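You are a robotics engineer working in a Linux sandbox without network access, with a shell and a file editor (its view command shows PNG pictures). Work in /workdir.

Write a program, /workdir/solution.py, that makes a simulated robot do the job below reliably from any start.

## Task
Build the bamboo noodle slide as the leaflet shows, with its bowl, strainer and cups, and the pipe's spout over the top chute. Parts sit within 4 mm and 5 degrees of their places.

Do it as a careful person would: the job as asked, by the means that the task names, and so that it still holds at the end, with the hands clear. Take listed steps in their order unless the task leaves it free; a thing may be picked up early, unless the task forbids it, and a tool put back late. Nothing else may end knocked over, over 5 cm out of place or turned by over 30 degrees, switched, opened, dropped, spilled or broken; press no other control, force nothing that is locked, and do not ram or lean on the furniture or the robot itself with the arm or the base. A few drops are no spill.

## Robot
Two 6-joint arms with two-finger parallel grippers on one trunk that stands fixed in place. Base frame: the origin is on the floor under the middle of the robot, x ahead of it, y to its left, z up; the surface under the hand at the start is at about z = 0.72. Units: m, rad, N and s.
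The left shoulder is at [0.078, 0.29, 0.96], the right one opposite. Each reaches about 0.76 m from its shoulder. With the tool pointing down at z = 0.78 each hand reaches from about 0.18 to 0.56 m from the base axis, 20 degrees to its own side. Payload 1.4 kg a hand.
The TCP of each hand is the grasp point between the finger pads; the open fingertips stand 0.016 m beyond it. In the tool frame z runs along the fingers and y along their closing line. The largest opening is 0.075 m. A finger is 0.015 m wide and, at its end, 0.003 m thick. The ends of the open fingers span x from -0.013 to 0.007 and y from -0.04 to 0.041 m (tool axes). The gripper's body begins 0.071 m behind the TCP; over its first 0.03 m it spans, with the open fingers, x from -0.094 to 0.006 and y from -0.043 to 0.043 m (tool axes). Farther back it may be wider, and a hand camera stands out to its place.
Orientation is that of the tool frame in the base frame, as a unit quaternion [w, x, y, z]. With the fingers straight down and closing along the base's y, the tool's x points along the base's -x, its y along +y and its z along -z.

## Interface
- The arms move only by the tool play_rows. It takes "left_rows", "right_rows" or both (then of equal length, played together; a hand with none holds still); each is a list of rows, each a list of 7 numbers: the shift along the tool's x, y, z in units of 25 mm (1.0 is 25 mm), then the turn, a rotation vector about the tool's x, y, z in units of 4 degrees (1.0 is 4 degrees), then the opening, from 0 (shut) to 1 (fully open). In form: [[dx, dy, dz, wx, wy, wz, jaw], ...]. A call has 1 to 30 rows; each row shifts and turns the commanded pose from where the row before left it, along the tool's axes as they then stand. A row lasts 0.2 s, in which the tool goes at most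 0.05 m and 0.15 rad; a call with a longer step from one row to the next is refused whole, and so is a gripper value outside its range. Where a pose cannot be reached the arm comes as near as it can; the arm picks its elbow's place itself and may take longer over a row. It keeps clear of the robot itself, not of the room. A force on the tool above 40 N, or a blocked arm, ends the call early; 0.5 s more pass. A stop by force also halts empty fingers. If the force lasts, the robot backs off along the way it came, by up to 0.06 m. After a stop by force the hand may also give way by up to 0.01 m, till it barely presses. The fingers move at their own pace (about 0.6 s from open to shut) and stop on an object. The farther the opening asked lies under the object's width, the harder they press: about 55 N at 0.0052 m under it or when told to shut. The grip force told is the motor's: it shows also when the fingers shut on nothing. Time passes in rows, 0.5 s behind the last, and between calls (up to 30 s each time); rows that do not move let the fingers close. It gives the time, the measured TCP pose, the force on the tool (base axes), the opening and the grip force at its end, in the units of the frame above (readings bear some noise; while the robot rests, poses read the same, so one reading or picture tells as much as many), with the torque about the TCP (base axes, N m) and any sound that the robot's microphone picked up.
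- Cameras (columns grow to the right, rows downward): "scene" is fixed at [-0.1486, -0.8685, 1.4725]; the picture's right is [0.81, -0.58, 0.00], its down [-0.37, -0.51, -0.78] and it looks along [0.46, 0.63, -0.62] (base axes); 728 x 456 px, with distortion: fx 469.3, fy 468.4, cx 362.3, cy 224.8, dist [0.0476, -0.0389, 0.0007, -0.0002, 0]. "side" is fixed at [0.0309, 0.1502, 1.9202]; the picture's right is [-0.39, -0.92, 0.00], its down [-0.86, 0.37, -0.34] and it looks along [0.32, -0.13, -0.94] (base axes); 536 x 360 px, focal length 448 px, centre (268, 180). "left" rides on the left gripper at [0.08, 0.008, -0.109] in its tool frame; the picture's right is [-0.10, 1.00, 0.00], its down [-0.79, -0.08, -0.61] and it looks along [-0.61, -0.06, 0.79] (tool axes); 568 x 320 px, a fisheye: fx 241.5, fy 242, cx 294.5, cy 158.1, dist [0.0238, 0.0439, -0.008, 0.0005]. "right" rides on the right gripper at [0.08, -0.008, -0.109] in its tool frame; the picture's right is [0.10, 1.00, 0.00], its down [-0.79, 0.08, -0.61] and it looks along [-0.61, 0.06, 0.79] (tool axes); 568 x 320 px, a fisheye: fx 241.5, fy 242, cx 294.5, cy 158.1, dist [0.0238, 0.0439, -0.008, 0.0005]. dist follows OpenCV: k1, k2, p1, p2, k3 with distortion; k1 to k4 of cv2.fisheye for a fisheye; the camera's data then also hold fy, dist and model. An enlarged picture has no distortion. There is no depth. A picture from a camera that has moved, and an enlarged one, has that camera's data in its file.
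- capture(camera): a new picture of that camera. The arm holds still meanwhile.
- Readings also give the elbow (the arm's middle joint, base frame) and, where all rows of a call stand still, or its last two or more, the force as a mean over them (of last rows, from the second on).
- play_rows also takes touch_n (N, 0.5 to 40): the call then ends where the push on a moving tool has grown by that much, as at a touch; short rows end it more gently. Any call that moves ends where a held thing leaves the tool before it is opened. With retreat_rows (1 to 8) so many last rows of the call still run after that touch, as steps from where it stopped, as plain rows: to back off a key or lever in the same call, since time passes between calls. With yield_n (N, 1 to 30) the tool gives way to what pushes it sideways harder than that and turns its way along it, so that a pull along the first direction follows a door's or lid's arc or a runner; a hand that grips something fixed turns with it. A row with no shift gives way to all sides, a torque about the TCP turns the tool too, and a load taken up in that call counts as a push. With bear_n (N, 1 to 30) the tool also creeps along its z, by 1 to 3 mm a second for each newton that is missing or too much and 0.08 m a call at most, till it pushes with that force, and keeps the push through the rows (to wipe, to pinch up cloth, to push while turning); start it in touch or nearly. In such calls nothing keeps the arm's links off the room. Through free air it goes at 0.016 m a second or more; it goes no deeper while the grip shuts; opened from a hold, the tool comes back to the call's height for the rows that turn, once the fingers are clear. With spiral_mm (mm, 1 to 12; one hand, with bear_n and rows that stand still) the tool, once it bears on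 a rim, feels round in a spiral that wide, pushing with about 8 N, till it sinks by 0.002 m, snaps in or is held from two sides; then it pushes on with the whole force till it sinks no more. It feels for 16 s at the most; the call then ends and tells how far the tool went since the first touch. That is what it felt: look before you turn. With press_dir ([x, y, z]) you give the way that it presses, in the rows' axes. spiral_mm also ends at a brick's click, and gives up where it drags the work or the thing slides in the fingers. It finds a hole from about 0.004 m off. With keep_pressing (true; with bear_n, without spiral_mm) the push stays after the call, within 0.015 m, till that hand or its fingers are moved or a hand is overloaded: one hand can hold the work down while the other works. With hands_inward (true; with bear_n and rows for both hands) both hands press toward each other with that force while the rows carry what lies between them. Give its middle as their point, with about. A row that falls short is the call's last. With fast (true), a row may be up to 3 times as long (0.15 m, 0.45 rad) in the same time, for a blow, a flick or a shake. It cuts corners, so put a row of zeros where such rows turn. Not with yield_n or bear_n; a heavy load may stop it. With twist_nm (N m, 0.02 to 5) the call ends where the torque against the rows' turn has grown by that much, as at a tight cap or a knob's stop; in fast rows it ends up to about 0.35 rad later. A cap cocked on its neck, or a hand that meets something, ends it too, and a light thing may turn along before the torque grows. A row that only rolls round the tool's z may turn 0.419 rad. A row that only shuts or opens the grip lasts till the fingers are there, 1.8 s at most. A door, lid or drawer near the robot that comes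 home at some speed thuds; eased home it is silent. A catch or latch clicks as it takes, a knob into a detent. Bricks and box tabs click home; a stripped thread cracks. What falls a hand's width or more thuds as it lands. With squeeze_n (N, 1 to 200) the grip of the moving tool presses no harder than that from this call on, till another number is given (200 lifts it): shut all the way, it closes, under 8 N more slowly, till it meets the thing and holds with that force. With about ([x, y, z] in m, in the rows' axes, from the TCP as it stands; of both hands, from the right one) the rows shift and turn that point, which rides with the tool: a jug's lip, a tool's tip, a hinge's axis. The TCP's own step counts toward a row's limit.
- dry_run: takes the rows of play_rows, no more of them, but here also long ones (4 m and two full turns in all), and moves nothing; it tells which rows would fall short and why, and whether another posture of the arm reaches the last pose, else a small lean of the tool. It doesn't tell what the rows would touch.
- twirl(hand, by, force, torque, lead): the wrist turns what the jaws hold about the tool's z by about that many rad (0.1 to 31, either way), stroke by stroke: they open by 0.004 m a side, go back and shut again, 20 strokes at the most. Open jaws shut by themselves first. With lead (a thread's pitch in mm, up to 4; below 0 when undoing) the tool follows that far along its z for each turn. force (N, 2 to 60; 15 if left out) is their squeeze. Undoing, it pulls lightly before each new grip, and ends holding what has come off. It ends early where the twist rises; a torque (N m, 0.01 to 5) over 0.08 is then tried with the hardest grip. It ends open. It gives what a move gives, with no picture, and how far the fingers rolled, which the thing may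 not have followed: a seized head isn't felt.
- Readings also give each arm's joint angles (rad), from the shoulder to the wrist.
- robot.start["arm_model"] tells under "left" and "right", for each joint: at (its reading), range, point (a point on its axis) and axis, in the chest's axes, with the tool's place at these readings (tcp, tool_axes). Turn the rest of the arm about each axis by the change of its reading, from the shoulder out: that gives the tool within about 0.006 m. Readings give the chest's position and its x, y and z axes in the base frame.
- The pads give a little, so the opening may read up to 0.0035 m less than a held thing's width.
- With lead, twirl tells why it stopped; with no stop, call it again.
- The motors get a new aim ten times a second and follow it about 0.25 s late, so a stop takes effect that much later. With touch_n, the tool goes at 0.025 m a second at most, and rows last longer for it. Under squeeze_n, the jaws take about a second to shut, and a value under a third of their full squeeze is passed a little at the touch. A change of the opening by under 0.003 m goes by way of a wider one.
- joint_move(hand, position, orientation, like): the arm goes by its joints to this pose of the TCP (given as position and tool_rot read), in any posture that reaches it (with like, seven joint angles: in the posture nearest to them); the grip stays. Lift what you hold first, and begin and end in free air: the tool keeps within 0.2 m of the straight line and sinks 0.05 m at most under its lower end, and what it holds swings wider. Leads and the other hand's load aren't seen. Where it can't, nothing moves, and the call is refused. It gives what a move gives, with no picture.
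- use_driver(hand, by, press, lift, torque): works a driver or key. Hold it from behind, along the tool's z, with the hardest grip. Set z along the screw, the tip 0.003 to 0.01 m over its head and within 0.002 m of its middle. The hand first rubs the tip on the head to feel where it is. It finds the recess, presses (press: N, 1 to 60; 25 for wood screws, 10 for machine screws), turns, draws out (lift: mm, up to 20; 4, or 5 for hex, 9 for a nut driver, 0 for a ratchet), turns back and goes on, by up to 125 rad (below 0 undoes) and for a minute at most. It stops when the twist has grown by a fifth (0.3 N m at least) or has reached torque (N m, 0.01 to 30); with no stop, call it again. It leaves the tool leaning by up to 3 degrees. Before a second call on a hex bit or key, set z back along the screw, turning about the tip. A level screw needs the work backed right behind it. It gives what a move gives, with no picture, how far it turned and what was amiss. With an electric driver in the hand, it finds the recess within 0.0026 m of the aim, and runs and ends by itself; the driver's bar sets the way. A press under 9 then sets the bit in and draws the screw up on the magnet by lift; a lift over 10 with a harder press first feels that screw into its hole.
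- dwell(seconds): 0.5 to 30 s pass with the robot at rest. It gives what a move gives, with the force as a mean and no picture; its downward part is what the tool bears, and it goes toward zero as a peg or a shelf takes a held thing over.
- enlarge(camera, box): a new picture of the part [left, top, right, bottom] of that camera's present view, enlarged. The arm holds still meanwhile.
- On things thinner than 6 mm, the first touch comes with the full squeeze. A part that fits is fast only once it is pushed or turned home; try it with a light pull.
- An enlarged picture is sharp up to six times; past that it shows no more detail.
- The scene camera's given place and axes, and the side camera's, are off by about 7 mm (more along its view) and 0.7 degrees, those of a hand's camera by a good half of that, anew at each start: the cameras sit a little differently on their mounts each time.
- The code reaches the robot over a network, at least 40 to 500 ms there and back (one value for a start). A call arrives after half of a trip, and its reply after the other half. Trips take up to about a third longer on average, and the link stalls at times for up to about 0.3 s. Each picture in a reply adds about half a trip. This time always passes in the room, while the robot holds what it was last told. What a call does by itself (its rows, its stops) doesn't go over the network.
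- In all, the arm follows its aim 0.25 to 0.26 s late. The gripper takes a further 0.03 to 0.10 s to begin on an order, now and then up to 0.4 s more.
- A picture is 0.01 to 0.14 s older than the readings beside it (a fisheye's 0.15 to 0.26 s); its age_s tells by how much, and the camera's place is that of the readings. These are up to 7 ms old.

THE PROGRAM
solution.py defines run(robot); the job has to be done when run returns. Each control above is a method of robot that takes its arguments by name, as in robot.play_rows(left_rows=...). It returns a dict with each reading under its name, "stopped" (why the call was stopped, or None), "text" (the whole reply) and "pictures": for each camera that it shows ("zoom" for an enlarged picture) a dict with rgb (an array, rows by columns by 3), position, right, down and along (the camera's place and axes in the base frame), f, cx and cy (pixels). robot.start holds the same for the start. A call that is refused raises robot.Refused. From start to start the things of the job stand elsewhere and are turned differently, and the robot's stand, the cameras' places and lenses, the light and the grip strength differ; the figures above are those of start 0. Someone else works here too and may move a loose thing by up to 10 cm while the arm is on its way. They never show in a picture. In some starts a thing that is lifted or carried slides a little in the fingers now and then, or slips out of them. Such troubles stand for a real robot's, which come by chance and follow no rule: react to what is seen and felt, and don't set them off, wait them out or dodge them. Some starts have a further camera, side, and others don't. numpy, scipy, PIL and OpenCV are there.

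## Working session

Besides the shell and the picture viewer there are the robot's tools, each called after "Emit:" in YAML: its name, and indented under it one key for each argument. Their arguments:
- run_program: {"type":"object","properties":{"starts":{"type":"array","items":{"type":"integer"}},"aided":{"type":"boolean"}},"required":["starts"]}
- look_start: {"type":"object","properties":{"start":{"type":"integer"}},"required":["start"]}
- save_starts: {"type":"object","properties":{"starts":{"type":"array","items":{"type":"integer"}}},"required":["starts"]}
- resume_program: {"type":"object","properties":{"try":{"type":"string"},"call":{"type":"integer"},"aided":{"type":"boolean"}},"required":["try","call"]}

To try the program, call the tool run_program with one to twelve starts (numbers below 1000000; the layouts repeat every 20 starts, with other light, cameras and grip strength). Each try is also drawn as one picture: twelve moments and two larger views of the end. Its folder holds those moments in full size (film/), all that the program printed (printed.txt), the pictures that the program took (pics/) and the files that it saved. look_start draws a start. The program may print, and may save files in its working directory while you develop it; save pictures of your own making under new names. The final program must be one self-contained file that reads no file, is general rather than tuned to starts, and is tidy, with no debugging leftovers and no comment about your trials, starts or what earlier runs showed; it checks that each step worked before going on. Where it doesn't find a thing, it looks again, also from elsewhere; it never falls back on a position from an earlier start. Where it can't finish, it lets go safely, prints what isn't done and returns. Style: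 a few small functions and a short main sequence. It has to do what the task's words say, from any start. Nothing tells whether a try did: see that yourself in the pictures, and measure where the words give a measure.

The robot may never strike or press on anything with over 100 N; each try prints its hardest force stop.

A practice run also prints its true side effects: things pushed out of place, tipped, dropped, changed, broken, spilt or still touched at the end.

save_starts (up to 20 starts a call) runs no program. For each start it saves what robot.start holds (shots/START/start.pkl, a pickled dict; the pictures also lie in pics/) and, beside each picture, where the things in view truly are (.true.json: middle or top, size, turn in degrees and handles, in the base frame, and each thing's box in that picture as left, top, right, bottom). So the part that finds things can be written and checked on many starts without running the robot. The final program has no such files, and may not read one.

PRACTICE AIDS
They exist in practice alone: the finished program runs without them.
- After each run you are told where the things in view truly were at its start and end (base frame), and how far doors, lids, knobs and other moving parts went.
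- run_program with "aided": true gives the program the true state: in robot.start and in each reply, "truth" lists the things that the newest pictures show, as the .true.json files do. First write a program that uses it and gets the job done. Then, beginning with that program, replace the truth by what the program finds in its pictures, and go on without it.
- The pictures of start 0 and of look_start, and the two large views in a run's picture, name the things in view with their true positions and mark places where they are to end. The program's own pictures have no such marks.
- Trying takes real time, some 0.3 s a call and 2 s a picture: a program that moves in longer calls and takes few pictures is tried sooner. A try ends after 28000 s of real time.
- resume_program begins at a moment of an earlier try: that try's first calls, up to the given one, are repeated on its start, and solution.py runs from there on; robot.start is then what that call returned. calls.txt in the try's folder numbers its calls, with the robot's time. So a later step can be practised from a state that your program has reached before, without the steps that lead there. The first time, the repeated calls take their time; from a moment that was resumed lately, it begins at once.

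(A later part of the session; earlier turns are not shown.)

```bash
cd /workdir; sed -n 1,520p solution.py
```

```text
"""Builds the bamboo noodle slide in the order that its leaflet shows.

Every part has a model. Pictures are matched against the models' edges, which gives the places
of the parts, the true place of each camera, and how a part sits in the hand.
"""
import collections
import contextlib
import functools
import itertools

import cv2
import numpy as np
from scipy.linalg import block_diag
from scipy.ndimage import binary_dilation, binary_opening
from scipy.spatial import Delaunay, cKDTree
from scipy.spatial.transform import Rotation

# ---------------------------------------------------------------- frames

X, Z = np.eye(3)[[0, 2]]
inv, norm = np.linalg.inv, np.linalg.norm


def shift(x=0.0, y=0.0, z=0.0):
    T = np.zeros(np.broadcast(x, y, z).shape + (4, 4)) + np.eye(4)
    T[..., 0, 3], T[..., 1, 3], T[..., 2, 3] = x, y, z
    return T


def turn(axis, angle):
    """Frames turned about the x (0), y (1) or z (2) axis."""
    angle = np.asarray(angle, float)
    T = np.zeros(angle.shape + (4, 4))
    i, j = (axis + 1) % 3, (axis + 2) % 3
    T[..., 3, 3] = T[..., axis, axis] = 1
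    T[..., i, i] = T[..., j, j] = np.cos(angle)
    T[..., j, i] = np.sin(angle)
    T[..., i, j] = -np.sin(angle)
    return T


def frame(six):
    """Frames, each of a shift and a rotation vector."""
    six = np.array(six, float)
    T = np.zeros(six.shape[:-1] + (4, 4))
    T[..., :3, :3] = Rotation.from_rotvec(six[..., 3:]).as_matrix()
    T[..., :3, 3], T[..., 3, 3] = six[..., :3], 1
    return T


def unframe(T):
    return np.concatenate([T[..., :3, 3], Rotation.from_matrix(T[..., :3, :3]).as_rotvec()], -1)


def apply(T, points):
    return np.asarray(points) @ np.swapaxes(T[..., :3, :3], -1, -2) + (T[:3, 3] if T.ndim == 2 else T[..., None, :3, 3])


def unit(v):
    return v / np.maximum(norm(v, axis=-1, keepdims=True), 1e-12)


def yaw_of(T):
    return np.arctan2(T[1, 0] - T[0, 1], T[0, 0] + T[1, 1])


# ---------------------------------------------------------------- the arms' kinematics

SIDE = {"left": 1.0, "right": -1.0}
JOINT_LOW = np.array([-2.583, -1.536, 0.035, -1.536, 0.035, -2.059])
JOINT_HIGH = np.array([3.019, 2.059, 3.054, 1.536, 3.107, 2.059])


def links(hand, q):
    """Frames of the six links; the last is the tool's."""
    q, s = np.asarray(q, float), -SIDE[hand]
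    a = shift(0.06, -0.3 * s, 0.96) @ turn(2, s * q[..., 0])
    b = a @ shift(0.02) @ turn(1, q[..., 1])
    c = b @ shift(z=0.264) @ turn(1, q[..., 2])
    d = c @ shift(-0.06, 0, 0.245) @ turn(1, q[..., 3])
    e = d @ shift(z=0.074) @ turn(0, s * (q[..., 4] - np.pi / 2))
    return a, b, c, d, e, e @ turn(2, s * q[..., 5]) @ shift(0.044, 0, 0.1663)


def forward(hand, q):
    return links(hand, q)[-1]


def inverse(hand, T):
    """Joint angles for tool frames; NaN where the arm is too short."""
    s, R = -SIDE[hand], T[..., :3, :3]
    wrist = T[..., :3, 3] - 0.044 * R[..., 0] - 0.1663 * R[..., 2] - [0.06, -0.3 * s, 0.96]
    swing = np.arctan2(wrist[..., 1], wrist[..., 0])
    M = turn(2, -swing)[..., :3, :3] @ R
    pitch = np.arctan2(M[..., 0, 2], M[..., 2, 2]) % (2 * np.pi)
    r = np.hypot(wrist[..., 0], wrist[..., 1]) - 0.02 - 0.074 * np.sin(pitch)
    z = wrist[..., 2] - 0.074 * np.cos(pitch)
    upper, fore = 0.264, np.hypot(0.06, 0.245)
    with np.errstate(invalid="ignore"):
        bend = np.arccos((r * r + z * z - upper ** 2 - fore ** 2) / (2 * upper * fore))
    shoulder = np.arctan2(r, z) - np.arctan2(fore * np.sin(bend), upper + fore * np.cos(bend))
    elbow = bend + np.arctan2(0.06, 0.245)
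    return np.stack([s * swing, shoulder, elbow, pitch - shoulder - elbow,
                     np.pi / 2 - s * np.arcsin(np.clip(M[..., 1, 2], -1, 1)),
                     s * np.arctan2(M[..., 1, 0], M[..., 1, 1])], -1)


# ---------------------------------------------------------------- meshes

class Mesh:
    """Quads with a colour each. Flat ones lie under everything else and are drawn first."""

    def __init__(self, grids):
        """grids: (points[rows, columns, 3], a colour for each strip between rows, flat)."""
        quads = [np.stack([g[:-1, :-1], g[:-1, 1:], g[1:, 1:], g[1:, :-1]], 2).reshape(-1, 4, 3) for g, _, _ in grids]
        self.grids, self.quads = grids, np.concatenate(quads)
        self.colour = np.concatenate([np.repeat(np.array(c, float), g.shape[1] - 1, 0) for g, c, _ in grids])
        self.flat = np.concatenate([np.full(len(q), flat) for q, (_, _, flat) in zip(quads, grids)])
        self.normal = unit(np.cross(self.quads[:, 2] - self.quads[:, 0], self.quads[:, 3] - self.quads[:, 1]))
        self.centre = self.quads.mean(1)
        self._find_edges()

    def _find_edges(self):
        ends = np.stack([self.quads, np.roll(self.quads, -1, 1)], 2).reshape(-1, 2, 3)
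        faces = {}
        for k in np.flatnonzero(norm(ends[:, 0] - ends[:, 1], axis=1) > 1e-6):
            faces.setdefault(tuple(np.round(ends[k].sum(0) * 2e5 + 0.123).astype(int)), []).append(k)
        pairs = np.array([(v[0], v[-1]) for v in faces.values()])
        self.edges, self.sides = ends[pairs[:, 0]], pairs // 4
        a, b = self.sides.T
        self.marked = ((a == b) | ((self.normal[a] * self.normal[b]).sum(1) < 0.8)
                       | (self.colour[a] != self.colour[b]).any(1))

    @functools.cache
    def cloud(self, spacing):
        """Points on the surface, about that far apart."""
        u, v = np.mgrid[0:1:6j, 0:1:6j].reshape(2, -1)
        points = (np.c_[(1 - u) * (1 - v), u * (1 - v), u * v, (1 - u) * v] @ self.quads).reshape(-1, 3)
        return points[np.unique(np.round(points / spacing), axis=0, return_index=True)[1]]


def lathe(profile, at=np.eye(4), sides=24, flat=False):
    """A turned shape. profile: (radius mm, height mm, colour up to the next point), solid on its left."""
    rows, colours = [], []
    for (r0, z0, colour), (r1, z1, _) in zip(profile, profile[1:]):
        pieces = int(np.hypot(r1 - r0, z1 - z0) / 14) + 1
        rows += list(np.linspace((r0, z0), (r1, z1), pieces, endpoint=False))
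        colours += [colour] * pieces
    r, z = np.array(rows + [profile[-1][:2]]).T[:, :, None] / 1000
    angle = np.linspace(0, 2 * np.pi, sides + 1)
    return [(apply(at, np.stack([r * np.cos(angle), r * np.sin(angle), z + 0 * angle], -1)), colours, flat)]


def sheet(corners, colour, step, flat):
    """A quad, its corners counter-clockwise as seen from outside, cut into small ones."""
    a, b, c, d = np.array(corners, float)
    columns, rows = (int(norm(e - a) / step + 1e-6) + 2 for e in (b, d))
    return [(np.linspace(np.linspace(a, b, columns), np.linspace(d, c, columns), rows), [colour] * (rows - 1), flat)]


def stack(levels, colour, step=0.0207, flat=False):
    """The solid through rectangles, each given as (z, x from, x to, y from, y to) in mm, from below."""
    rings = [np.array([(a, c, z), (b, c, z), (b, d, z), (a, d, z)]) / 1000 for z, a, b, c, d in levels]
    walls = [[low[i - 1], low[i], high[i], high[i - 1]] for low, high in zip(rings, rings[1:]) for i in range(4)]
    return sum((sheet(face, colour, step, flat) for face in walls + [rings[-1], rings[0][::-1]]), [])


# ---------------------------------------------------------------- the kit (its measures are in mm)

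TABLE = 0.72
GREY, WHITE, BLACK = (190, 190, 190), (195, 195, 195), (60, 60, 60)
WOOD, PALE, CREAM, BROWN, WICKER = (135, 98, 80), (205, 183, 150), (265, 245, 205), (115, 83, 66), (110, 92, 62)
GREEN, NODE, PITH, GLAZE = (122, 145, 82), (65, 88, 48), (190, 177, 136), (76, 90, 122)
BANDS = {"red": (162, 64, 58), "yellow": (200, 160, 57), "blue": (57, 75, 138), "pipe": (185, 182, 180)}
LENGTHS = {"red": 44, "yellow": 94, "blue": 144, "pipe": 236}
DECKS = {"base": (400, 216, 19), "holder": (104, 220, 14)}
# Of two sockets, the first is under the closed end of their chute.
SOCKETS = {"red": [(-76.3, -54), (53.7, -54)], "yellow": [(97.8, 65.1), (-13.6, -1.7)],
           "blue": [(-109.1, 75.7), (20.9, 75.7)], "pipe": [(-175.9, 75.7)]}
RINGS = {"cup": [(-165, -72.1), (-165, -2.1)], "bowl": [(142.4, -51)]}
HOLDER_SOCKETS = [(x, y) for x in (-29, 29) for y in (-87, -29, 29, 87)][:-1]
CHUTE_FEET = (-85, 45)
CHUTE_AXIS = shift(z=0.0465) @ turn(1, np.radians(5))
STRAINER_SEAT = 0.016
# Height, then back and front edge, then inner and outer face, in the tool's frame.
FINGER = np.array([(-58, -94, 5, 4, 25), (-46, -92, 4, 4, 25), (-28, -50, 4, 3, 17.8),
                   (-12, -33, 4.8, 1.5, 9.5), (4, -15.6, 5.9, 0, 4.8), (16, -4.4, 6.2, 0, 2.7)])


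def dim(colour, share):
    return tuple(share * c for c in colour)


def spot(xy, z=0.0):
    return shift(xy[0] / 1000, xy[1] / 1000, z / 1000)


def ring(xy, outer, inner, foot, top, colour):
    return lathe([(outer, foot, colour), (outer, top, colour), (inner, top, dim(colour, 0.75)), (inner, foot, None)], spot(xy))


def base_shape():
    grids = stack([(2, -200, 200, -108, 108), (17, -200, 200, -108, 108), (19, -198, 198, -106, 106)], WOOD, flat=True)
    for kind, colour in BANDS.items():
        for xy in SOCKETS[kind]:
            grids += lathe([(18, 19, colour), (18, 35, colour), (13.9, 35, colour), (12.4, 33.5, dim(colour, 0.5)),
                            (12.4, 19, dim(WOOD, 0.3)), (0, 19, None)], spot(xy))
    for kind, outer in (("cup", 27.1), ("bowl", 38.1)):
        for xy in RINGS[kind]:
            grids += ring(xy, outer, outer - 4.7, 19, 24, PALE)
    return grids


def holder_shape():
    deck = stack([(0, -52, 52, -110, 110), (14, -52, 52, -110, 110)], dim(PALE, 0.8), flat=True)
    return sum((ring(xy, 18, 13.5, 14, 28, dim(PALE, 0.9)) for xy in HOLDER_SOCKETS), deck)


def cane_shape(kind):
    top = LENGTHS[kind]
    profile = [(0, 0, GREEN), (10.4, 0, GREEN), (12, 3.5, GREEN), (12, 22, BANDS[kind]), (12, 36, GREEN)]
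    for z in range(70, top - 10, 55):
        profile += [(12, z - 2, NODE), (12, z + 2, GREEN)]
    if kind != "pipe":
        peg = [(6, top, CREAM), (6, top + 9, CREAM), (4, top + 11.5, CREAM), (0, top + 11.5, None)]
        return lathe(profile + [(12, top, GREEN)] + peg)
    return lathe(profile + [(12, top, GREEN), (0, top, None)]) + spout_shape()


def spout_shape():
    return lathe([(6.6, 9, CREAM), (6.6, 57.7, CREAM), (0, 57.7, None)], shift(z=0.2235) @ turn(1, np.radians(99)), 16)


def cup_shape():
    wall = dim(WHITE, 1.08)
    return lathe([(0, 0, wall), (21.2, 0, wall), (24.7, 36, BANDS["blue"]), (25.2, 42, wall), (26, 50, dim(WHITE, 1.17)),
                  (22.9, 50, dim(WHITE, 0.62)), (18.1, 5, dim(WHITE, 0.32)), (0, 5, None)], sides=32)


def bowl_shape():
    return lathe([(0, 0, GLAZE), (32.5, 0, GLAZE), (32.5, 7, GLAZE), (41, 9, GLAZE), (49, 42, GLAZE),
                  (46, 42, (155, 166, 176)), (28.5, 4.5, (140, 148, 156)), (0, 4.5, None)], sides=32)


def strainer_shape():
    return lathe([(0, 0, WICKER), (28.6, 0, WICKER), (36.4, 12, WICKER), (43.2, 26, PALE), (50, 26, PALE),
                  (50, 34, dim(CREAM, 0.92)), (39.6, 34, dim(PALE, 0.8)), (39.6, 26.5, WICKER), (32.4, 14, WICKER),
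                  (26.6, 3, WICKER), (0, 3, None)], sides=32)


def chute_shape():
    """A sloping half pipe on two feet, closed at its upper end."""
    angle, rim = np.linspace(0, np.pi, 13), dim(CREAM, 0.92)

    def arc(radius, x, depth=1):
        return apply(CHUTE_AXIS, np.c_[x + 0 * angle, -radius * np.cos(angle), -depth * radius * np.sin(angle)] / 1000)

    xs = np.r_[np.linspace(-125, -10.8, 9), np.linspace(-9.2, 125, 10)]
    outer, inner = np.array([arc(23, x) for x in xs]), np.array([arc(19, max(x, -120.4)) for x in xs])
    skin = [*outer, *inner[::-1], arc(19, -120.4, 0), arc(23, -125, 0), outer[0]]
    grids = [(np.array(skin), [GREEN] * 8 + [NODE] + [GREEN] * 9 + [rim] + [PITH] * 18 + [dim(PITH, 0.9), rim, rim], False),
             (np.array([outer[:, 0], inner[:, 0]]), [rim], False), (np.array([inner[:, -1], outer[:, -1]]), [rim], False)]
    for x in CHUTE_FEET:
        grids += lathe([(7, 8, dim(BROWN, 0.4)), (7, 0, BROWN), (15.6, 0, BROWN), (15.6, 26.5 - 0.0875 * x, None)], spot((x, 0)))
    return grids


def leaflet_shape():
    """The sheet as it leans on its stand, with a patch for its title and for each figure."""
    patches = [(-197, 4, 270, 289, dim(GREY, 0.9))]
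    for row, column in np.ndindex(3, 4):
        colour = (130, 112, 95) if (row, column) in ((0, 2), (0, 3), (2, 0)) else (195, 183, 170)
        patches.append((100 * column - 193, 100 * column - 107, 88 * row + 16, 88 * row + 58, colour))
    grids = stack([(-2, -210, 210, 0, 297), (0, -210, 210, 0, 297)], dim(WHITE, 1.35), 0.025, flat=True)
    for *edges, colour in patches:
        grids += stack([(0, *edges), (0.5, *edges)], colour, 0.05)
    return [(apply(shift(z=0.004) @ turn(0, np.radians(60)), points), *rest) for points, *rest in grids]


SHAPES = {"leaflet": leaflet_shape, "base": base_shape, "holder": holder_shape, "cup": cup_shape, "bowl": bowl_shape,
          "strainer": strainer_shape, "chute": chute_shape, "spout": spout_shape,
          **{kind: functools.partial(cane_shape, kind) for kind in LENGTHS}}
MESHES = {kind: Mesh(shape()) for kind, shape in SHAPES.items()}
ROUND = ("cup", "bowl", "strainer", "red", "yellow", "blue")

# ---------------------------------------------------------------- the robot's shape

# Link, the two ends in that link's frame (mm), radius (mm), colour.
LIMBS = [(1, (0, 0, 20), (0, 0, 264), 42, WHITE), (2, (-60, 0, 10), (-60, 0, 245), 38, WHITE),
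         (3, (0, 0, 0), (0, 0, 74), 36, BLACK), (3, (0, 0, 74), (-56, 0, 74), 38, BLACK),
         (5, (-44, 0, -170), (-44, 0, -100), 32, BLACK), (5, (-20, 0, -118), (75, 0, -118), 10, BLACK),
         (5, (86, -8, -118), (86, 8, -118), 19, BLACK)]
# The boxes round the slab that bears the arms, and round its mast.
TRUNK = [((-0.085, -0.435, 0.80), (0.165, 0.435, 0.862)), ((-0.07, -0.03, 0.80), (-0.01, 0.03, 2.0))]


def limb_mesh(a, b, radius, colour):
    along = np.subtract(b, a)
    axes = Rotation.align_vectors(along, Z)[0].as_rotvec()
    end, reach = norm(along), 0.7 * radius
    return Mesh(lathe([(0, -reach, colour), (radius, -reach, colour), (radius, end + reach, colour), (0, end + reach, None)],
                      frame([*np.divide(a, 1000), *axes]), 10))


@functools.cache
def hand_mesh(gap_mm):
    """The two fingers at that opening."""
    grids = []
    for side in (1, -1):
        levels = [(z, back, front, *sorted(side * (gap_mm / 2 + np.array(faces)))) for z, back, front, *faces in FINGER]
        grids += stack(levels, BLACK, 1)
    return Mesh(grids)


@functools.cache
def hand_balls(gap_mm):
    """Balls that fill the fingers and their rack, as rows of x, y, z and radius in the tool's frame."""
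    balls = [(x, y, -69, 14) for x in np.linspace(-83, -5, 5) for y in np.linspace(-50, 50, 6)]
    for z in (14, 9, 3, -4, -12, -21, -30, -39, -48):
        back, front, inner, outer = (np.interp(z, FINGER[:, 0], column) for column in FINGER.T[1:])
        radius = max(2.5, (outer - inner) / 2)
        for x in np.linspace(back + radius, front - radius, int((front - back) / (radius + 3.5)) + 1):
            balls += [(x, side * (gap_mm / 2 + inner + radius), z, radius) for side in (1, -1)]
    return np.array(balls) / 1000


LIMB_MESHES = [(limb[0], limb_mesh(*limb[1:])) for limb in LIMBS]
LIMB_MESHES.append((5, Mesh(stack([(-82, -94, 6, -50, 50), (-56, -94, 8, -55, 55)], BLACK, 0.03))))
LIMB_BALLS = [(link, np.linspace((*a, radius), (*b, radius), int(norm(np.subtract(b, a)) / radius) + 2) / 1000)
              for link, a, b, radius, _ in LIMBS]


# ---------------------------------------------------------------- pictures

TONES = np.array([[1, -1, 0], [0.5, 0.5, -1], [0.2, 0.2, 0.2]], np.float32)
Solid = collections.namedtuple("Solid", "mesh pose")


def tones(rgb):
    """Two hues and a brightness whose differences depend on neither exposure nor colour cast."""
    return np.log(np.asarray(rgb, np.float32) + 12) @ TONES.T


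def camera_frame(picture):
    T = shift(*picture["position"])
    T[:3, :3] = Rotation.from_matrix(np.array([picture[k] for k in ("right", "down", "along")]).T).as_matrix()
    return T


def blurred(image, sigma):
    return cv2.GaussianBlur(np.asarray(image, np.float32), (0, 0), sigma)


def sample(image, pixels):
    flat = np.asarray(pixels, np.float32).reshape(len(pixels), -1, 2)
    found = cv2.remap(image, flat, None, cv2.INTER_LINEAR, borderMode=cv2.BORDER_REPLICATE)
    return found.reshape(pixels.shape[:-1] + found.shape[2:])


class View:
    """A picture, the frame of its camera, and the limbs of the robot that may hide things in it."""

    def __init__(self, picture, pose, blockers=()):
        self.picture, self.pose, self.blockers = picture, pose, list(blockers)
        self.size = np.array(picture["rgb"].shape[1::-1])
        self.focal = np.array([picture["f"], picture.get("fy", picture["f"])])
        self.middle = np.array([picture["cx"], picture["cy"]])
        self.fisheye = picture.get("model") == "fisheye"
        self.rgb = blurred(picture["rgb"], 0.7)

    def pixels(self, P):
        """Pixels of points given in the camera's frame."""
        k = np.asarray(self.picture.get("dist", np.zeros(5)))
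        if self.fisheye:
            r = np.maximum(np.hypot(P[..., :1], P[..., 1:2]), 1e-9)
            angle = np.minimum(np.arctan2(r, P[..., 2:]), 1.7)
            p = P[..., :2] / r * angle * np.polyval([*k[3::-1], 1], angle ** 2)
        else:
            p = P[..., :2] / np.maximum(P[..., 2:], 1e-3)
            if np.any(k):
                r2 = np.minimum(p[..., :1] ** 2 + p[..., 1:] ** 2, 1.2)
                p = p * (np.polyval([k[4], k[1], k[0], 1], r2) + 2 * (p @ k[[3, 2]])[..., None]) + r2 * k[[3, 2]]
        return p * self.focal + self.middle

    def project(self, points):
        return self.pixels(apply(inv(self.pose), points))

    def shows(self, pixels, border=3):
        inside = ((pixels >= border) & (pixels < self.size - 1 - border)).all(-1)
        return inside & (norm((pixels - self.middle) / self.focal, axis=-1) < 1.1) if self.fisheye else inside


class Sketch:
    """What a view should show of some solids, face by face."""

    def __init__(self, view, solids):
        self.view, self.solids = view, [Solid(s.mesh, s.pose) for s in [*solids, *view.blockers]]
        self.frames = [inv(view.pose) @ s.pose for s in self.solids]
        meshes = [s.mesh for s in self.solids]
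        quads = np.concatenate([apply(T, m.quads) for T, m in zip(self.frames, meshes)])
        self.normal = np.concatenate([m.normal @ T[:3, :3].T for T, m in zip(self.frames, meshes)])
        light = 0.8 + 0.2 * self.normal @ view.pose[2, :3]
        self.colour = np.vstack([np.concatenate([m.colour for m in meshes]) * light[:, None], GREY])
        self.owner = np.r_[np.repeat(np.arange(len(meshes)), [len(m.quads) for m in meshes]), -1]
        centre, corners = quads.mean(1), view.pixels(quads)
        self.offset = (centre * self.normal).sum(1)
        self.front = self.offset < 0
        shown = np.flatnonzero(self.front & (quads[..., 2] > 0.015).all(1)
                               & (corners.max(1) > 0).all(1) & (corners.min(1) < view.size).all(1))
        self.flat = np.r_[np.concatenate([m.flat for m in meshes]), True]
        depth = norm(centre, axis=1) + 10 * self.flat[:-1]
        corners = np.round(np.clip(corners, -3e4, 3e4) * 8).astype(np.int32)
        self.faces = np.full(view.size[::-1], -1, np.int32)
        for face in shown[np.argsort(-depth[shown])]:
            cv2.fillConvexPoly(self.faces, corners[face], int(face), 8, 3)

    def face_at(self, pixels):
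        u, v = np.moveaxis(np.clip(np.round(pixels), 0, self.view.size - 1).astype(int), -1, 0)
        return self.faces[v, u]

    def clear_to(self, seen, face):
        """Whether these faces leave those points (in the camera's frame) in sight."""
        behind = self.offset[face] - (self.normal[face] * seen).sum(-1)
        return (face < 0) | (behind < 0.0015 + 2.2 * norm(seen, axis=-1) / self.view.focal[0])

    def edges(self, index, most=300):
        """Points on a solid's visible edges, the edges' normals in the picture, and the step in tone across."""
        view, mesh, T = self.view, self.solids[index].mesh, self.frames[index]
        a, b = self.front[self.owner[:-1] == index][mesh.sides].T
        ends = mesh.edges[(a != b) | (a & mesh.marked)]
        ends = ends[(apply(T, ends)[..., 2] > 0.015).all(1)]
        along = np.diff(view.pixels(apply(T, ends)), axis=1)[:, 0]
        lengths = np.minimum(norm(along, axis=1), 300)
        marks = np.arange(1.5, lengths.sum() - 1, 3)
        k = np.searchsorted(np.cumsum(lengths), marks)
        points = ends[k, 1] + ((np.cumsum(lengths)[k] - marks) / lengths[k])[:, None] * (ends[k, 0] - ends[k, 1])
        seen, normals = apply(T, points), unit(along[k]) @ [[0, 1], [-1, 0]]
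        pixels = view.pixels(seen)
        before, on, after = faces = np.array([self.face_at(pixels + d * normals) for d in (-1.6, 0, 1.6)])
        step = tones(self.colour[after]) - tones(self.colour[before])
        good = np.flatnonzero(view.shows(pixels) & ((self.owner[before] == index) | (self.owner[after] == index))
                              & self.clear_to(seen, faces).all(0) & (norm(step, axis=1) > 0.06))
        good = good[np.linspace(0, len(good) - 1, min(most, len(good))).astype(int)]
        return points[good], normals[good], step[good]


def likeness(found, expected):
    """How well steps in tone match the expected ones: 0 to 1."""
    size = norm(expected, axis=-1)
    along = np.maximum((found * expected).sum(-1) / size, 0)
    return along ** 3 / (((found * found).sum(-1) + 1e-6) * (along + 0.3 * size + 0.02))


def match_edges(view, pixels, normals, steps, reach):
    """The offset of the best matching edge near each point, and how well it matches."""
    stride = max(0.5, reach / 12)
    offsets = np.arange(-np.ceil(reach / stride) - 1, np.ceil(reach / stride) + 2) * stride
    line = pixels[:, None] + offsets[:, None] * normals[:, None]
    ahead, behind = (sample(view.rgb, line + s * max(1.3, stride) * normals[:, None]) for s in (1, -1))
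    like = likeness(tones(ahead) - tones(behind), steps[:, None])
    sharp = np.where(like > 0.02, norm(ahead - behind, axis=-1), 0)
    before, here, after = sharp[:, :-2], sharp[:, 1:-1], sharp[:, 2:]
    merit = like[:, 1:-1] * ((here >= before) & (here > after))
    best = np.arange(len(merit)), (merit * np.exp(-(offsets[1:-1] / reach) ** 2)).argmax(1)
    fine = 0.5 * (before - after)[best] / np.minimum((before + after - 2 * here)[best], -1e-9)
    return offsets[1:-1][best[1]] + np.clip(fine, -0.5, 0.5) * stride, merit[best]


class Outline:
    """A solid's edges in one view, to be laid on the picture's by a small change of the solid's frame T."""

    def __init__(self, view, T, spread, points, normals, steps):
        self.view, self.T, self.spread = view, T, spread
        self.points, self.normals, self.steps = points, normals, steps
        self.per_mm = view.focal[0] / norm(T[:3, 3]) / 1000

    def pixels(self, change, every=1):
        return self.view.pixels(apply(self.T @ frame(change), self.points[::every]))

    def slopes(self, change):
        pixels = self.pixels(change + np.eye(7, 6, -1) * 1e-5)
        return pixels[0], (pixels[1:] - pixels[0]) / 1e-5

    def slide(self):
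        """Tries all likely shifts across the picture. Gives the best change, and how far edges may still be off."""
        slopes = self.slopes(np.zeros(6))[1]
        moves = slopes.mean(1)
        scatter = moves.T @ self.spread @ moves + 0.5 * np.eye(2)
        gain = self.spread @ moves @ inv(scatter)
        stride = max(1.3, 0.3 * np.sqrt(np.linalg.eigvalsh(scatter)[1]))
        grid = np.mgrid[-12:13, -12:13].reshape(2, -1).T * stride
        odds = (grid @ inv(scatter) * grid).sum(1)
        changes, every = grid[odds < 13] @ gain.T, len(self.points) // 120 + 1
        image, pixels = tones(blurred(self.view.rgb, 0.5 * stride)), self.pixels(changes, every)
        across = stride * self.normals[::every]
        like = likeness(sample(image, pixels + across) - sample(image, pixels - across), self.steps[::every])
        slopes = (slopes * self.normals).sum(-1)
        left = (slopes * ((self.spread - gain @ moves.T @ self.spread) @ slopes)).sum(0).mean()
        return changes[(like.mean(1) * (1 - odds[odds < 13] / 90)).argmax()], min(2 * np.sqrt(left) + stride, 24)

    def fit(self):
        """Gives the share of edges found, the frame's change, and the picture's evidence as normal equations."""
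        change, reach = self.slide()
        last = max(1.6, 0.8 * self.per_mm)
        for reach in np.geomspace(max(reach, 1.5 * last), last, 5 + int(reach > 3 * last) * 2):
            pixels, slopes = self.slopes(change)
            slopes = (slopes * self.normals).sum(-1)
            offsets, merit = match_edges(self.view, pixels, self.normals, self.steps, reach)
            offsets, trust = offsets + change @ slopes, np.minimum(merit / 0.4, 1) ** 2
            trust = trust * min(1, 40 / (trust.sum() + 1e-9)) / (0.5 + 0.2 * self.per_mm) ** 2
            for _ in range(4):
                weighted = slopes * trust / (1 + (3 * (offsets - change @ slopes) / reach) ** 2)
                H, h = weighted @ slopes.T, weighted @ offsets
                change = np.linalg.solve(np.eye(6) + self.spread @ H, self.spread @ h)
        found = np.minimum(merit / 0.25, 1) * (np.abs(offsets - change @ slopes) < 0.6 * last)
        soften = inv(np.eye(6) + H @ self.model_error())
        return self.share(found, change), change, soften @ H, soften @ h

    def share(self, found, change):
        """A long thing that has slid along itself keeps most of its edges, so those across each of its axes must show too."""
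```

```bash
cd /workdir; sed -n 521,1010p solution.py
```

```text
        across = (unit(self.slopes(change)[1][:3]) * self.normals).sum(-1) ** 2 + 0.02
        return min(found.mean(), 1.5 * (across @ found / across.sum(1)).min())

    def model_error(self):
        """What no number of edge points can beat, since the model is a little off."""
        share, ray = 0.0003 / norm(self.points.std(0)), inv(self.T)[:3, 3]
        return block_diag(0.00015 ** 2 * np.eye(3) + np.outer(ray, ray) * share ** 2, (0.6 * share) ** 2 * np.eye(3))


# ---------------------------------------------------------------- what is known, and how well

def spread_of(across, up, tilt, yaw):
    """Standard deviations of a frame, from mm and degrees."""
    return np.r_[np.array([across, across, up]) / 1000, np.radians([tilt, tilt, yaw])]


class Belief:
    """One Kalman filter over all that is unsure: the arms' errors, the cameras and the things."""

    def __init__(self):
        self.x, self.P = np.zeros(0), np.zeros((0, 0))

    def add(self, spread):
        self.x, self.P = np.r_[self.x, np.zeros(6)], block_diag(self.P, np.diag(np.square(spread)))
        return slice(len(self.x) - 6, len(self.x))

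    def loosen(self, slot, spread, keep=1.0):
        self.x[slot] *= keep
        self.P[slot] *= keep
        self.P[:, slot] *= keep
        self.P[slot, slot] += np.diag(np.square(spread))

    @contextlib.contextmanager
    def supposing(self):
        """What is learnt within is forgotten afterwards."""
        before = self.x.copy(), self.P.copy()
        yield
        self.x, self.P = before

    def between(self, a, b, point=np.zeros(3)):
        """The frame of b, moved to one of its points, as seen from a; and its slopes by the state."""
        states = self.x + np.eye(len(self.x) + 1, len(self.x), -1) * 1e-5
        T = inv(a.at(states)) @ b.at(states) @ shift(*point)
        return T[0], unframe(inv(T[0]) @ T[1:]).T / 1e-5

    def absorb(self, J, H, h):
        gain = self.P @ J.T @ inv(np.eye(6) + H @ J @ self.P @ J.T)
        self.x = self.x + gain @ h
        self.P = self.P - gain @ H @ J @ self.P
        self.P = (self.P + self.P.T) / 2


class Thing:
    """A camera or a part, whose frame is estimated: at rest in the room, or riding on a carrier (an arm's tool or the base)."""

    def __init__(self, belief, kind, pose=None, spread=None, carrier=None):
        self.belief, self.kind, self.mesh = belief, kind, MESHES.get(kind)
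        self.slot, self.lost, self.anchor, self.carrier = belief.add(np.zeros(6)), pose is None, None, None
        if pose is not None:
            self.put(pose, spread, carrier)

    def put(self, pose, spread, carrier=None):
        """The spread is about the tool's point if an arm carries the thing, and else about the thing's own origin."""
        local = inv(carrier.pose) @ pose if carrier else pose
        self.carrier, self.anchor = carrier, np.eye(4) if isinstance(carrier, Arm) else shift(*local[:3, 3])
        self.offset = inv(self.anchor) @ local
        self.belief.loosen(self.slot, spread, keep=0)

    def loosen(self, spread):
        self.belief.loosen(self.slot, spread)

    def at(self, x):
        local = self.anchor @ frame(x[..., self.slot]) @ self.offset
        return self.carrier.at(x) @ local if self.carrier else local

    @property
    def pose(self):
        return self.at(self.belief.x)


# ---------------------------------------------------------------- the arms

ROW_UNITS = np.repeat([0.025, np.radians(4)], 3)
FULL_GAP = 0.075
# The arm's weights, as link, place on it and kg; and those of the parts.
MASSES = [(1, (0, 0, 0.13), 0.9), (2, (-0.05, 0, 0.12), 0.9), (3, (0, 0, 0.05), 0.45), (4, (0, 0, 0), 0.35),
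          (5, (-0.03, 0, -0.1), 0.9)]
PAYLOADS = collections.defaultdict(lambda: 0.06, bowl=0.12, strainer=0.02)
# A joint gives way by this much for each N m that its motor does not know of.
SOFTNESS = np.array([12.5, 12.5, 12.5, 75, 75, 75]) / 1000
# It moves once its command leads it by the first row, and by the second for each N m that it bears.
FRICTION = np.array([[6.7, 4.9, 1.7, 11.5, 11, 11.1], [0, 2.05, 2.6, 5.6, 15.7, 9.7]]) / 1000
# Its link then trails the reading by about this much, give or take some play.
BACKLASH = np.array([3, 1.5, 0.7, 1, 1.3, 2]) / 1000
PLAY = np.array([1.5, 1.5, 2, 4, 3.5, 6]) / 1000
# A joint sticks unless it moves this far.
RUN_UP = np.array([13, 14, 14, 14, 26, 15]) / 1000


class Setback(Exception):
    """A step did not work out; it may be tried again."""


def row_lengths(hand, path):
    """How much of the longest allowed row each step of a path of joint angles takes."""
    frames = forward(hand, path)
    steps = unframe(inv(frames[:-1]) @ frames[1:])
    return np.maximum(norm(steps[:, :3], axis=1) / 0.05, norm(steps[:, 3:], axis=1) / 0.15)


def along(path, lengths, marks):
    ends = np.r_[0, np.cumsum(lengths + 1e-9)]
    return np.stack([np.interp(marks, ends, joint) for joint in np.transpose(path)], -1)


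def weight_torques(hand, q, masses):
    frames = links(hand, q + np.eye(7, 6, -1) * 1e-4)
    energy = sum(9.81 * mass * frames[link][:, 2] @ (*place, 1) for link, place, mass in masses)
    return (energy[0] - energy[1:]) / 1e-4


class Arm:
    """Moves an arm by where its links truly are, which the filter learns from the pictures."""

    def __init__(self, robot, belief, hand):
        self.robot, self.belief, self.hand = robot, belief, hand
        # The part in the hand, the way of holding it, where it came from, and its first frame in the tool's.
        self.held = self.hold = self.origin = self.taken = None
        self.offsets, self.play = belief.add([0.015, 0.025, 0.025, 0.045, 0.035, 0.035]), belief.add(PLAY)
        self.backlash, self.stand = belief.add(0.2 * BACKLASH + 0.001), belief.add(spread_of(10, 6, 0.6, 0.6))
        self.shoulder, self.opening = shift(0.06, 0.3 * SIDE[hand], 0.96), FULL_GAP
        self.sense, self.flank, self.reading = *np.zeros((2, 6)), np.delete(robot.start[hand + "_joint angles"], 2)
        self.read(robot.start)
        self.command = inverse(hand, self.told)
        self.mount = inv(self.told) @ camera_frame(robot.start["pictures"][hand])

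    def read(self, reply):
        self.gap = reply[self.hand + "_finger_gap"]
        self.told = shift(*reply[self.hand + "_position"])
        self.told[:3, :3] = Rotation.from_quat(np.roll(reply[self.hand + "_tool_rot"], -1)).as_matrix()
        self.moved_to(np.delete(reply[self.hand + "_joint angles"], 2))

    def moved_to(self, reading):
        self.flank, self.reading = np.clip(self.flank + (reading - self.reading) / 0.003, -1, 1), reading

    def seen_from(self, camera):
        """Reads the joints off the place told for the hand's camera, which is finer than their own readings."""
        reading = inverse(self.hand, camera @ inv(self.mount))
        if np.isfinite(reading).all():
            self.moved_to(reading)

    def error(self, x, flank):
        """What a link's true angle has beyond its reading."""
        return x[..., self.offsets] + x[..., self.play] - (BACKLASH + x[..., self.backlash]) * flank

    def joints(self, x=None):
        return self.reading + self.error(self.belief.x if x is None else x, self.flank)

    def base(self, x=None):
        return self.shoulder @ frame((self.belief.x if x is None else x)[..., self.stand]) @ inv(self.shoulder)

    def at(self, x):
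        return self.base(x) @ forward(self.hand, self.joints(x))

    @property
    def pose(self):
        return self.at(self.belief.x)

    @property
    def mesh(self):
        return hand_mesh(round(self.gap * 2000) / 2)

    def limbs(self):
        frames = self.base() @ np.array(links(self.hand, self.joints()))
        return [Solid(mesh, frames[link]) for link, mesh in LIMB_MESHES]

    def solve(self, poses):
        return inverse(self.hand, inv(self.base()) @ poses)

    def slack(self, q):
        """How far true joint angles keep from the joints' ends, and from a stretched elbow."""
        q = q - self.belief.x[self.offsets]
        room = (np.minimum(q - JOINT_LOW, JOINT_HIGH - q) - [0, 0, 0.35, 0, 0.3, 0]) * [1, 1, 0.5, 1, 1, 1]
        return np.nan_to_num(room.min(-1), nan=-1)

    def send(self, commands):
        """Plays commanded joint angles, one set a row, in more rows where a step is too long."""
        path = [self.command]
        for command in np.clip(commands, JOINT_LOW + 0.005, JOINT_HIGH - 0.005):
            pieces = int(row_lengths(self.hand, [path[-1], command])[0] / 0.93) + 1
            path += list(np.linspace(path[-1], command, pieces + 1)[1:])
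        frames = forward(self.hand, path)
        rows = np.c_[unframe(inv(frames[:-1]) @ frames[1:]) / ROW_UNITS, np.full(len(path) - 1, self.opening / FULL_GAP)]
        keep = np.exp(-np.ptp(path, axis=0).max() / 0.3) * 0.95
        self.belief.loosen(self.play, PLAY * np.sqrt(1 - keep ** 2), keep)
        for first in range(0, len(rows), 30):
            try:
                reply = self.robot.play_rows(**{self.hand + "_rows": rows[first:first + 30].tolist()})
            except self.robot.Refused as reason:
                raise Setback(f"a move of the {self.hand} arm was refused: {reason}") from reason
            self.command = path[min(first + 30, len(rows))]
            self.read(reply)
            trouble = reply["stopped"] or next((key for key in reply if "out of reach" in key), None)
            if trouble:
                self.sense = np.zeros(6)
                self.reset(self.reading)
                raise Setback(f"the {self.hand} arm was stopped: {trouble}")

    def reset(self, command):
        """Tells the arm a command outright: rows only add to it, so it drifts, and after a stop it is unknown."""
        self.command, T = command, forward(self.hand, command)
        quaternion = np.roll(Rotation.from_matrix(T[:3, :3]).as_quat(), 1)
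        with contextlib.suppress(self.robot.Refused):
            self.read(self.robot.joint_move(hand=self.hand, position=T[:3, 3].tolist(), orientation=quaternion.tolist(),
                                            like=np.insert(command, 2, 0).tolist()))

    def lead(self, q, sense, press):
        """How far the commands have to be ahead of joints that move in these senses and press the held part down (N)."""
        own, load = weight_torques(self.hand, q, MASSES), 0
        if self.held:
            held = inv(self.pose) @ self.held.pose
            load = weight_torques(self.hand, q, [(5, apply(held, self.held.mesh.centre).mean(0), PAYLOADS[self.held.kind]),
                                                 (5, held[:3, 3], -press / 9.81)])
        return sense * (FRICTION[0] + FRICTION[1] * np.abs(own)) - SOFTNESS * (0.032 * own + load)

    def follow(self, path, idle=None, press=0.0):
        """Takes the links through these true angles, one set a row. Joints that stay, or end idle, rest on their friction."""
        steps, commands, run = np.diff([self.joints(), *path], axis=0), [], np.zeros(6)
        moving = np.abs(steps).sum(0) > 0.004
        for q, step in zip(path, steps):
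            self.sense = np.clip(self.sense + step / 0.0015, -1, 1) * moving
            run = run * (run * self.sense > 0) + step
            reading = np.where(moving, q - self.error(self.belief.x, self.sense), self.reading)
            commands.append(reading + self.lead(q, self.sense, press))
        if idle is not None:
            self.sense[idle] = 0
            commands.append(reading + self.lead(q, self.sense, press))
        self.send(commands)
        self.flank = np.where(np.abs(run) > 0.012, np.sign(run), self.flank)

    def travel(self, corners, pace=0.8):
        """Goes through some sets of joint angles, starting and ending gently."""
        corners = [self.joints(), *corners]
        path = np.concatenate([np.linspace(a, b, 16) for a, b in zip(corners, corners[1:])])
        lengths = np.maximum(row_lengths(self.hand, path), np.abs(np.diff(path, axis=0)).max(1) / 0.15)
        speeds = np.arange(1, 200)
        speeds = next(v for v in (np.minimum(np.minimum(speeds[:n], speeds[:n][::-1] - 0.6) / 4, 1) * pace for n in speeds)
                      if v.sum() >= lengths.sum())
        self.follow(along(path, lengths, np.r_[np.cumsum(speeds) / speeds.sum(), 1] * lengths.sum()))

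    def reach(self, poses):
        path = self.solve(poses)
        if self.slack(path).min() < min(-0.03, self.slack(self.joints()) - 0.02):
            raise Setback(f"the {self.hand} arm does not reach there")
        return path

    def straight(self, goal, step):
        """Joint angles along the straight way to a pose, in rows no longer than step that end gently."""
        way = unframe(inv(self.pose) @ goal)
        rows = int(max(norm(way[:3]), 0.15 * norm(way[3:])) / step) + 1
        return self.reach(self.pose @ frame(np.r_[np.arange(1, rows), rows - 0.4, rows - 0.1, rows][:, None] / rows * way))

    def glide(self, goal, step=0.006):
        self.follow(self.straight(goal, step))

    def run_up(self, goal, side):
        """Comes to rest at a pose nearby in free air, from that side, with the joints that go on from there about to move."""
        end, start = self.reach(np.array([goal, shift(*0.01 * side) @ goal]))
        way = np.where(start < end - 0.0014, -1, 1) * np.maximum(np.abs(start - end), RUN_UP)
        first = self.straight(self.base() @ forward(self.hand, end + way), 0.012)
        self.follow([*first, *(end + np.outer([0.8, 0.6, 0.42, 0.26, 0.13, 0.04, 0], way))], np.abs(start - end) < 0.0014)

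    def grip(self, opening):
        self.opening = float(np.clip(opening, 0, FULL_GAP))
        self.send([self.command])
# ---------------------------------------------------------------- looking

KIT = ("base", "chute", "chute", "chute", "strainer", "yellow", "yellow", "blue", "blue", "holder", "leaflet",
       "pipe", "bowl", "red", "red", "cup", "cup")
# Shares of a thing's edges that a view shows: under the first it seems gone, over the others it is found.
GONE, FOUND, SURE = 0.27, 0.35, 0.6


class Bench:
    """The robot, its cameras and the things before it."""

    def __init__(self, robot):
        self.robot, self.belief, self.dice = robot, Belief(), np.random.default_rng(0)
        self.arms = {hand: Arm(robot, self.belief, hand) for hand in SIDE}
        self.things = [Thing(self.belief, kind) for kind in KIT]
        self.base, self.cameras, self.table, self.safe = self.things[0], {}, None, None
        self.mishaps = collections.Counter()
        self.fixed = [name for name in robot.start["pictures"] if name not in SIDE]
        for name, picture in robot.start["pictures"].items():
            arm = self.arms.get(name)
            pose = arm.pose @ inv(arm.told) @ camera_frame(picture) if arm else camera_frame(picture)
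            spread = spread_of(3, 3, 0.4, 0.4) if arm else spread_of(9, 9, 0.6, 0.6)
            self.cameras[name] = Thing(self.belief, name, pose, spread, arm)

    def known(self, kind=None):
        return [thing for thing in self.things if not thing.lost and kind in (None, thing.kind)]

    def landmarks(self):
        """The base and the posts in it."""
        return [self.base, *(thing for thing in self.known() if thing.kind in LENGTHS and thing.carrier is self.base)]

    def view(self, name, picture=None):
        """A camera's picture with the robot as it stands now; without a picture, just its field of view."""
        limbs = [solid for arm in self.arms.values() for solid in (Solid(arm.mesh, arm.pose), *arm.limbs())]
        return View(picture or self.robot.start["pictures"][name], self.cameras[name].pose, limbs)

    def picture(self, name, points=None):
        """A new view, enlarged round some points if these are given."""
        picture = None
        if points is not None:
            field = self.view(name)
            pixels = np.clip(field.project(points), 0, field.size)
            middle, half = (pixels.max(0) + pixels.min(0)) / 2, np.maximum(np.ptp(pixels, axis=0) / 2, field.size / 14)
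            box = np.clip([middle - half, middle + half], 0, field.size)
            with contextlib.suppress(self.robot.Refused):
                picture = self.robot.enlarge(camera=name, box=box.ravel().tolist())["pictures"]["zoom"]
        picture = picture or self.robot.capture(camera=name)["pictures"][name]
        if name in self.arms:
            self.arms[name].seen_from(camera_frame(picture))
        return self.view(name, picture)

    def close_ups(self, thing, but=None):
        """New views enlarged on a thing, from the two cameras that show it best."""
        corners = itertools.product((-0.04, 0.04), (-0.04, 0.04), (-0.04, 0.01))
        points = np.concatenate([apply(thing.pose @ shift(*corner), thing.mesh.cloud(0.02)) for corner in corners])
        shown = {name: len(self.sketch(self.view(name), [thing]).edges(0)[0]) for name in self.cameras if name != but}
        names = sorted((name for name in shown if shown[name] > 12), key=lambda name: (name in SIDE, -shown[name]))
        return {name: self.picture(name, points) for name in names[:2]}

    def sketch(self, view, things):
        return Sketch(view, [*things, *(thing for thing in self.known() if thing not in things)])

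    def fit(self, name, sketch, index, thing):
        """The share of a thing's edges that a view shows (NaN if out of sight), and what the filter can learn from them."""
        points, normals, steps = sketch.edges(index)
        if len(points) < 25:
            return np.nan, None
        T, J = self.belief.between(self.cameras[name], thing, points.mean(0))
        share, _, H, h = Outline(sketch.view, T, J @ self.belief.P @ J.T, points - points.mean(0), normals, steps).fit()
        return share, (J, H, h)

    def learn(self, name, view, things):
        """Fits things (or a hand) in a view and learns from those found. Gives the share of edges found for each in sight."""
        sketch, shares = self.sketch(view, things), {}
        for index, thing in enumerate(things):
            share, lesson = self.fit(name, sketch, index, thing)
            if lesson:
                shares[thing] = share
            if share > FOUND:
                self.belief.absorb(*lesson)
        view.pose = self.cameras[name].pose
        return shares

    def study(self, views, things):
        """Learns from several views. Gives each thing's best share."""
        shares = [self.learn(name, view, things) for name, view in views.items()]
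        return {thing: max((found.get(thing, 0) for found in shares), default=0) for thing in things}


# ---------------------------------------------------------------- keeping clear

PARKED = np.array([-0.25, -0.2, 1.4, 1.4, 1.35, -0.7])
ABOVE_ALL = TABLE + 0.26


def balls_of(arm, q, opening, load=None):
    """Centres and radii of balls that fill an arm at these true joint angles, with its load (points in the tool's frame)."""
    frames, base = links(arm.hand, q), arm.base()
    groups = [*LIMB_BALLS, (5, hand_balls(round(opening * 1000)))]
    if load is not None:
        groups.append((5, np.c_[load, np.full(len(load), 0.002)]))
    centres = [apply(base @ frames[link], balls[:, :3]) for link, balls in groups]
    return np.concatenate(centres, -2), np.concatenate([balls[:, 3] for _, balls in groups])


def cloud_of(solids, spacing=0.004):
    return np.concatenate([np.full((1, 3), 9.0), *(apply(solid.pose, solid.mesh.cloud(spacing)) for solid in solids)])


def tree_of(points):
    return cKDTree(points, leafsize=48, balanced_tree=False, compact_nodes=False)


def due_room(distance):
    """The room that a part of the arm should have: the more, the farther it is from the fingertips."""
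    return np.minimum(0.004 + 0.12 * distance, 0.03)


class Room:
    """All that an arm has to keep clear of, when the other arm is parked."""

    def __init__(self, bench, without=(), floor=TABLE):
        self.bench, self.floor = bench, floor
        resting = [thing for thing in bench.known() if not isinstance(thing.carrier, Arm)]
        self.things = tree_of(cloud_of(thing for thing in resting if thing not in without))
        self.others = {hand: tree_of(balls_of(other, PARKED, FULL_GAP)[0])
                       for hand, other in zip(bench.arms, reversed(bench.arms.values()))}
        self.walls = (0.8, 0.5) if bench.base.lost else bench.base.pose[:2, 3] + (0.36, 0.64)

    def free(self, points):
        """The distance to the nearest thing, to the robot's trunk and to the walls behind and beside the table, up to 8 cm."""
        trunk = np.min([norm(points - np.clip(points, *box), axis=-1) for box in TRUNK], 0) - 0.006
        near = np.minimum(self.things.query(points, distance_upper_bound=0.08)[0], 0.08)
        return np.minimum(np.minimum(near, trunk), (self.walls - points[..., :2]).min(-1))

    def gaps(self, arm, centres, radii):
        """The room round each ball of an arm: to anything, and to the floor that it is to stay over."""
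        other = self.others[arm.hand].query(centres, distance_upper_bound=0.15)[0] - 0.06
        floor = np.where(norm(centres - arm.shoulder[:3, 3], axis=-1) > 0.25, self.floor, TABLE)
        return np.minimum(np.minimum(self.free(centres), other), centres[..., 2] - TABLE) - radii, centres[..., 2] - floor - radii

    def clearance(self, arm, q, opening, load=None):
        return np.stack(self.gaps(arm, *balls_of(arm, q, opening, load)), -1).min(-2)

    def comfort(self, arm, q, opening):
        """The least share that any part of the arm has of the room it should have."""
        if len(q) > 1000:
            return np.concatenate([self.comfort(arm, half, opening) for half in np.array_split(q, 2)])
        centres, radii = balls_of(arm, q, opening)
        tool = (arm.base() @ forward(arm.hand, q))[:, None, :3, 3]
        return (self.gaps(arm, centres, radii)[0] / due_room(norm(centres - tool, axis=-1))).min(-1)


def retreats(arm, q):
    """Joint angles clear of a place: none, or with the shoulder raised, the tool lifted, or the tool lifted and drawn back."""
    tool, ways = forward(arm.hand, q), [q]
    for height in 0.06, 0.15, 0.27:
        lifted = shift(z=height) @ tool
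        ways += [q - 2 * height * np.eye(6)[1], *inverse(arm.hand, np.array([lifted, lifted @ shift(z=-0.07)]))]
    return [way for way in ways if np.isfinite(way).all()]


class Route:
    """A search for a way to some joint angles that leaves an arm and its load a share of the room they should have."""

    def __init__(self, room, arm, goal, share):
        self.room, self.arm, self.share, self.ends = room, arm, share, np.array([arm.joints(), goal])
        self.load = apply(inv(arm.pose) @ arm.held.pose, arm.held.mesh.cloud(0.012)) if arm.held else None
        self.at_ends, self.slack = self.clearance(self.ends), min(0.04, *arm.slack(self.ends)) - 0.001

    def clearance(self, q):
        return self.room.clearance(self.arm, q, max(self.arm.gap, self.arm.opening), self.load)

    def advance(self, a, b):
        """Gives b if the way there from a is free, and else a point short of where it is not. Less room does near the ends."""
        path = np.linspace(a, b, int(row_lengths(self.arm.hand, np.linspace(a, b, 8)).sum() / 0.3) + 2)
        apart = np.abs(path[:, None] - self.ends).max(-1, keepdims=True)
        need = np.minimum((self.at_ends - 0.004 + 0.04 * apart).min(1), 0.03)
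        free = (self.clearance(path) > need - (1 - self.share) * np.abs(need)).all(1) & (self.arm.slack(path) > self.slack)
        return b if free[1:].all() else path[int(0.8 * free[1:].argmin())]

    def branches(self, dice):
        """Pairs of free ways, one from each end: first over the top, then from two trees that grow by chance."""
        trees = [[[end, self.advance(end, q)] for q in retreats(self.arm, end)] for end in self.ends]
        yield from sorted(itertools.product(*trees), key=lambda pair: sum(norm(b - a) for a, b in pair))
        for _ in range(300):
            for tree, other in trees, trees[::-1]:
                target = tree[dice.integers(len(tree))][-1] + dice.normal(0, dice.uniform(0.1, 0.5), 6)
                for growing in tree, other:
                    way = min(growing, key=lambda way: norm(way[-1] - target))
                    target = self.advance(way[-1], target)
                    growing += [[*way, target]] if norm(target - way[-1]) > 0.02 else []
                yield trees[0][-1], trees[1][-1]

    def corners(self, dice):
        """The corners of a free way, without those that can be cut; None if none is found."""
        for first, second in self.branches(dice):
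            if self.advance(first[-1], second[-1]) is second[-1]:
                way, kept = [*first, *second[::-1]], [0]
                while kept[-1] < len(way) - 1:
                    at = kept[-1]
                    cuts = (k for k in range(len(way) - 1, at + 1, -1) if self.advance(way[at], way[k]) is way[k])
                    kept.append(next(cuts, at + 1))
                return [way[k] for k in kept[1:]]


def travel(bench, arm, goal, floor=TABLE):
    """Takes an arm to some true joint angles by a way that keeps it and its load clear of everything."""
    room = Room(bench, floor=floor)
    for share in (1, 0.75, 0.5) if np.isfinite(goal).all() else ():
        corners = Route(room, arm, goal, share).corners(bench.dice)
        if corners:
            return arm.travel(corners, share * (0.6 if arm.held else 0.8))
    raise Setback(f"the {arm.hand} arm has no free way")
```

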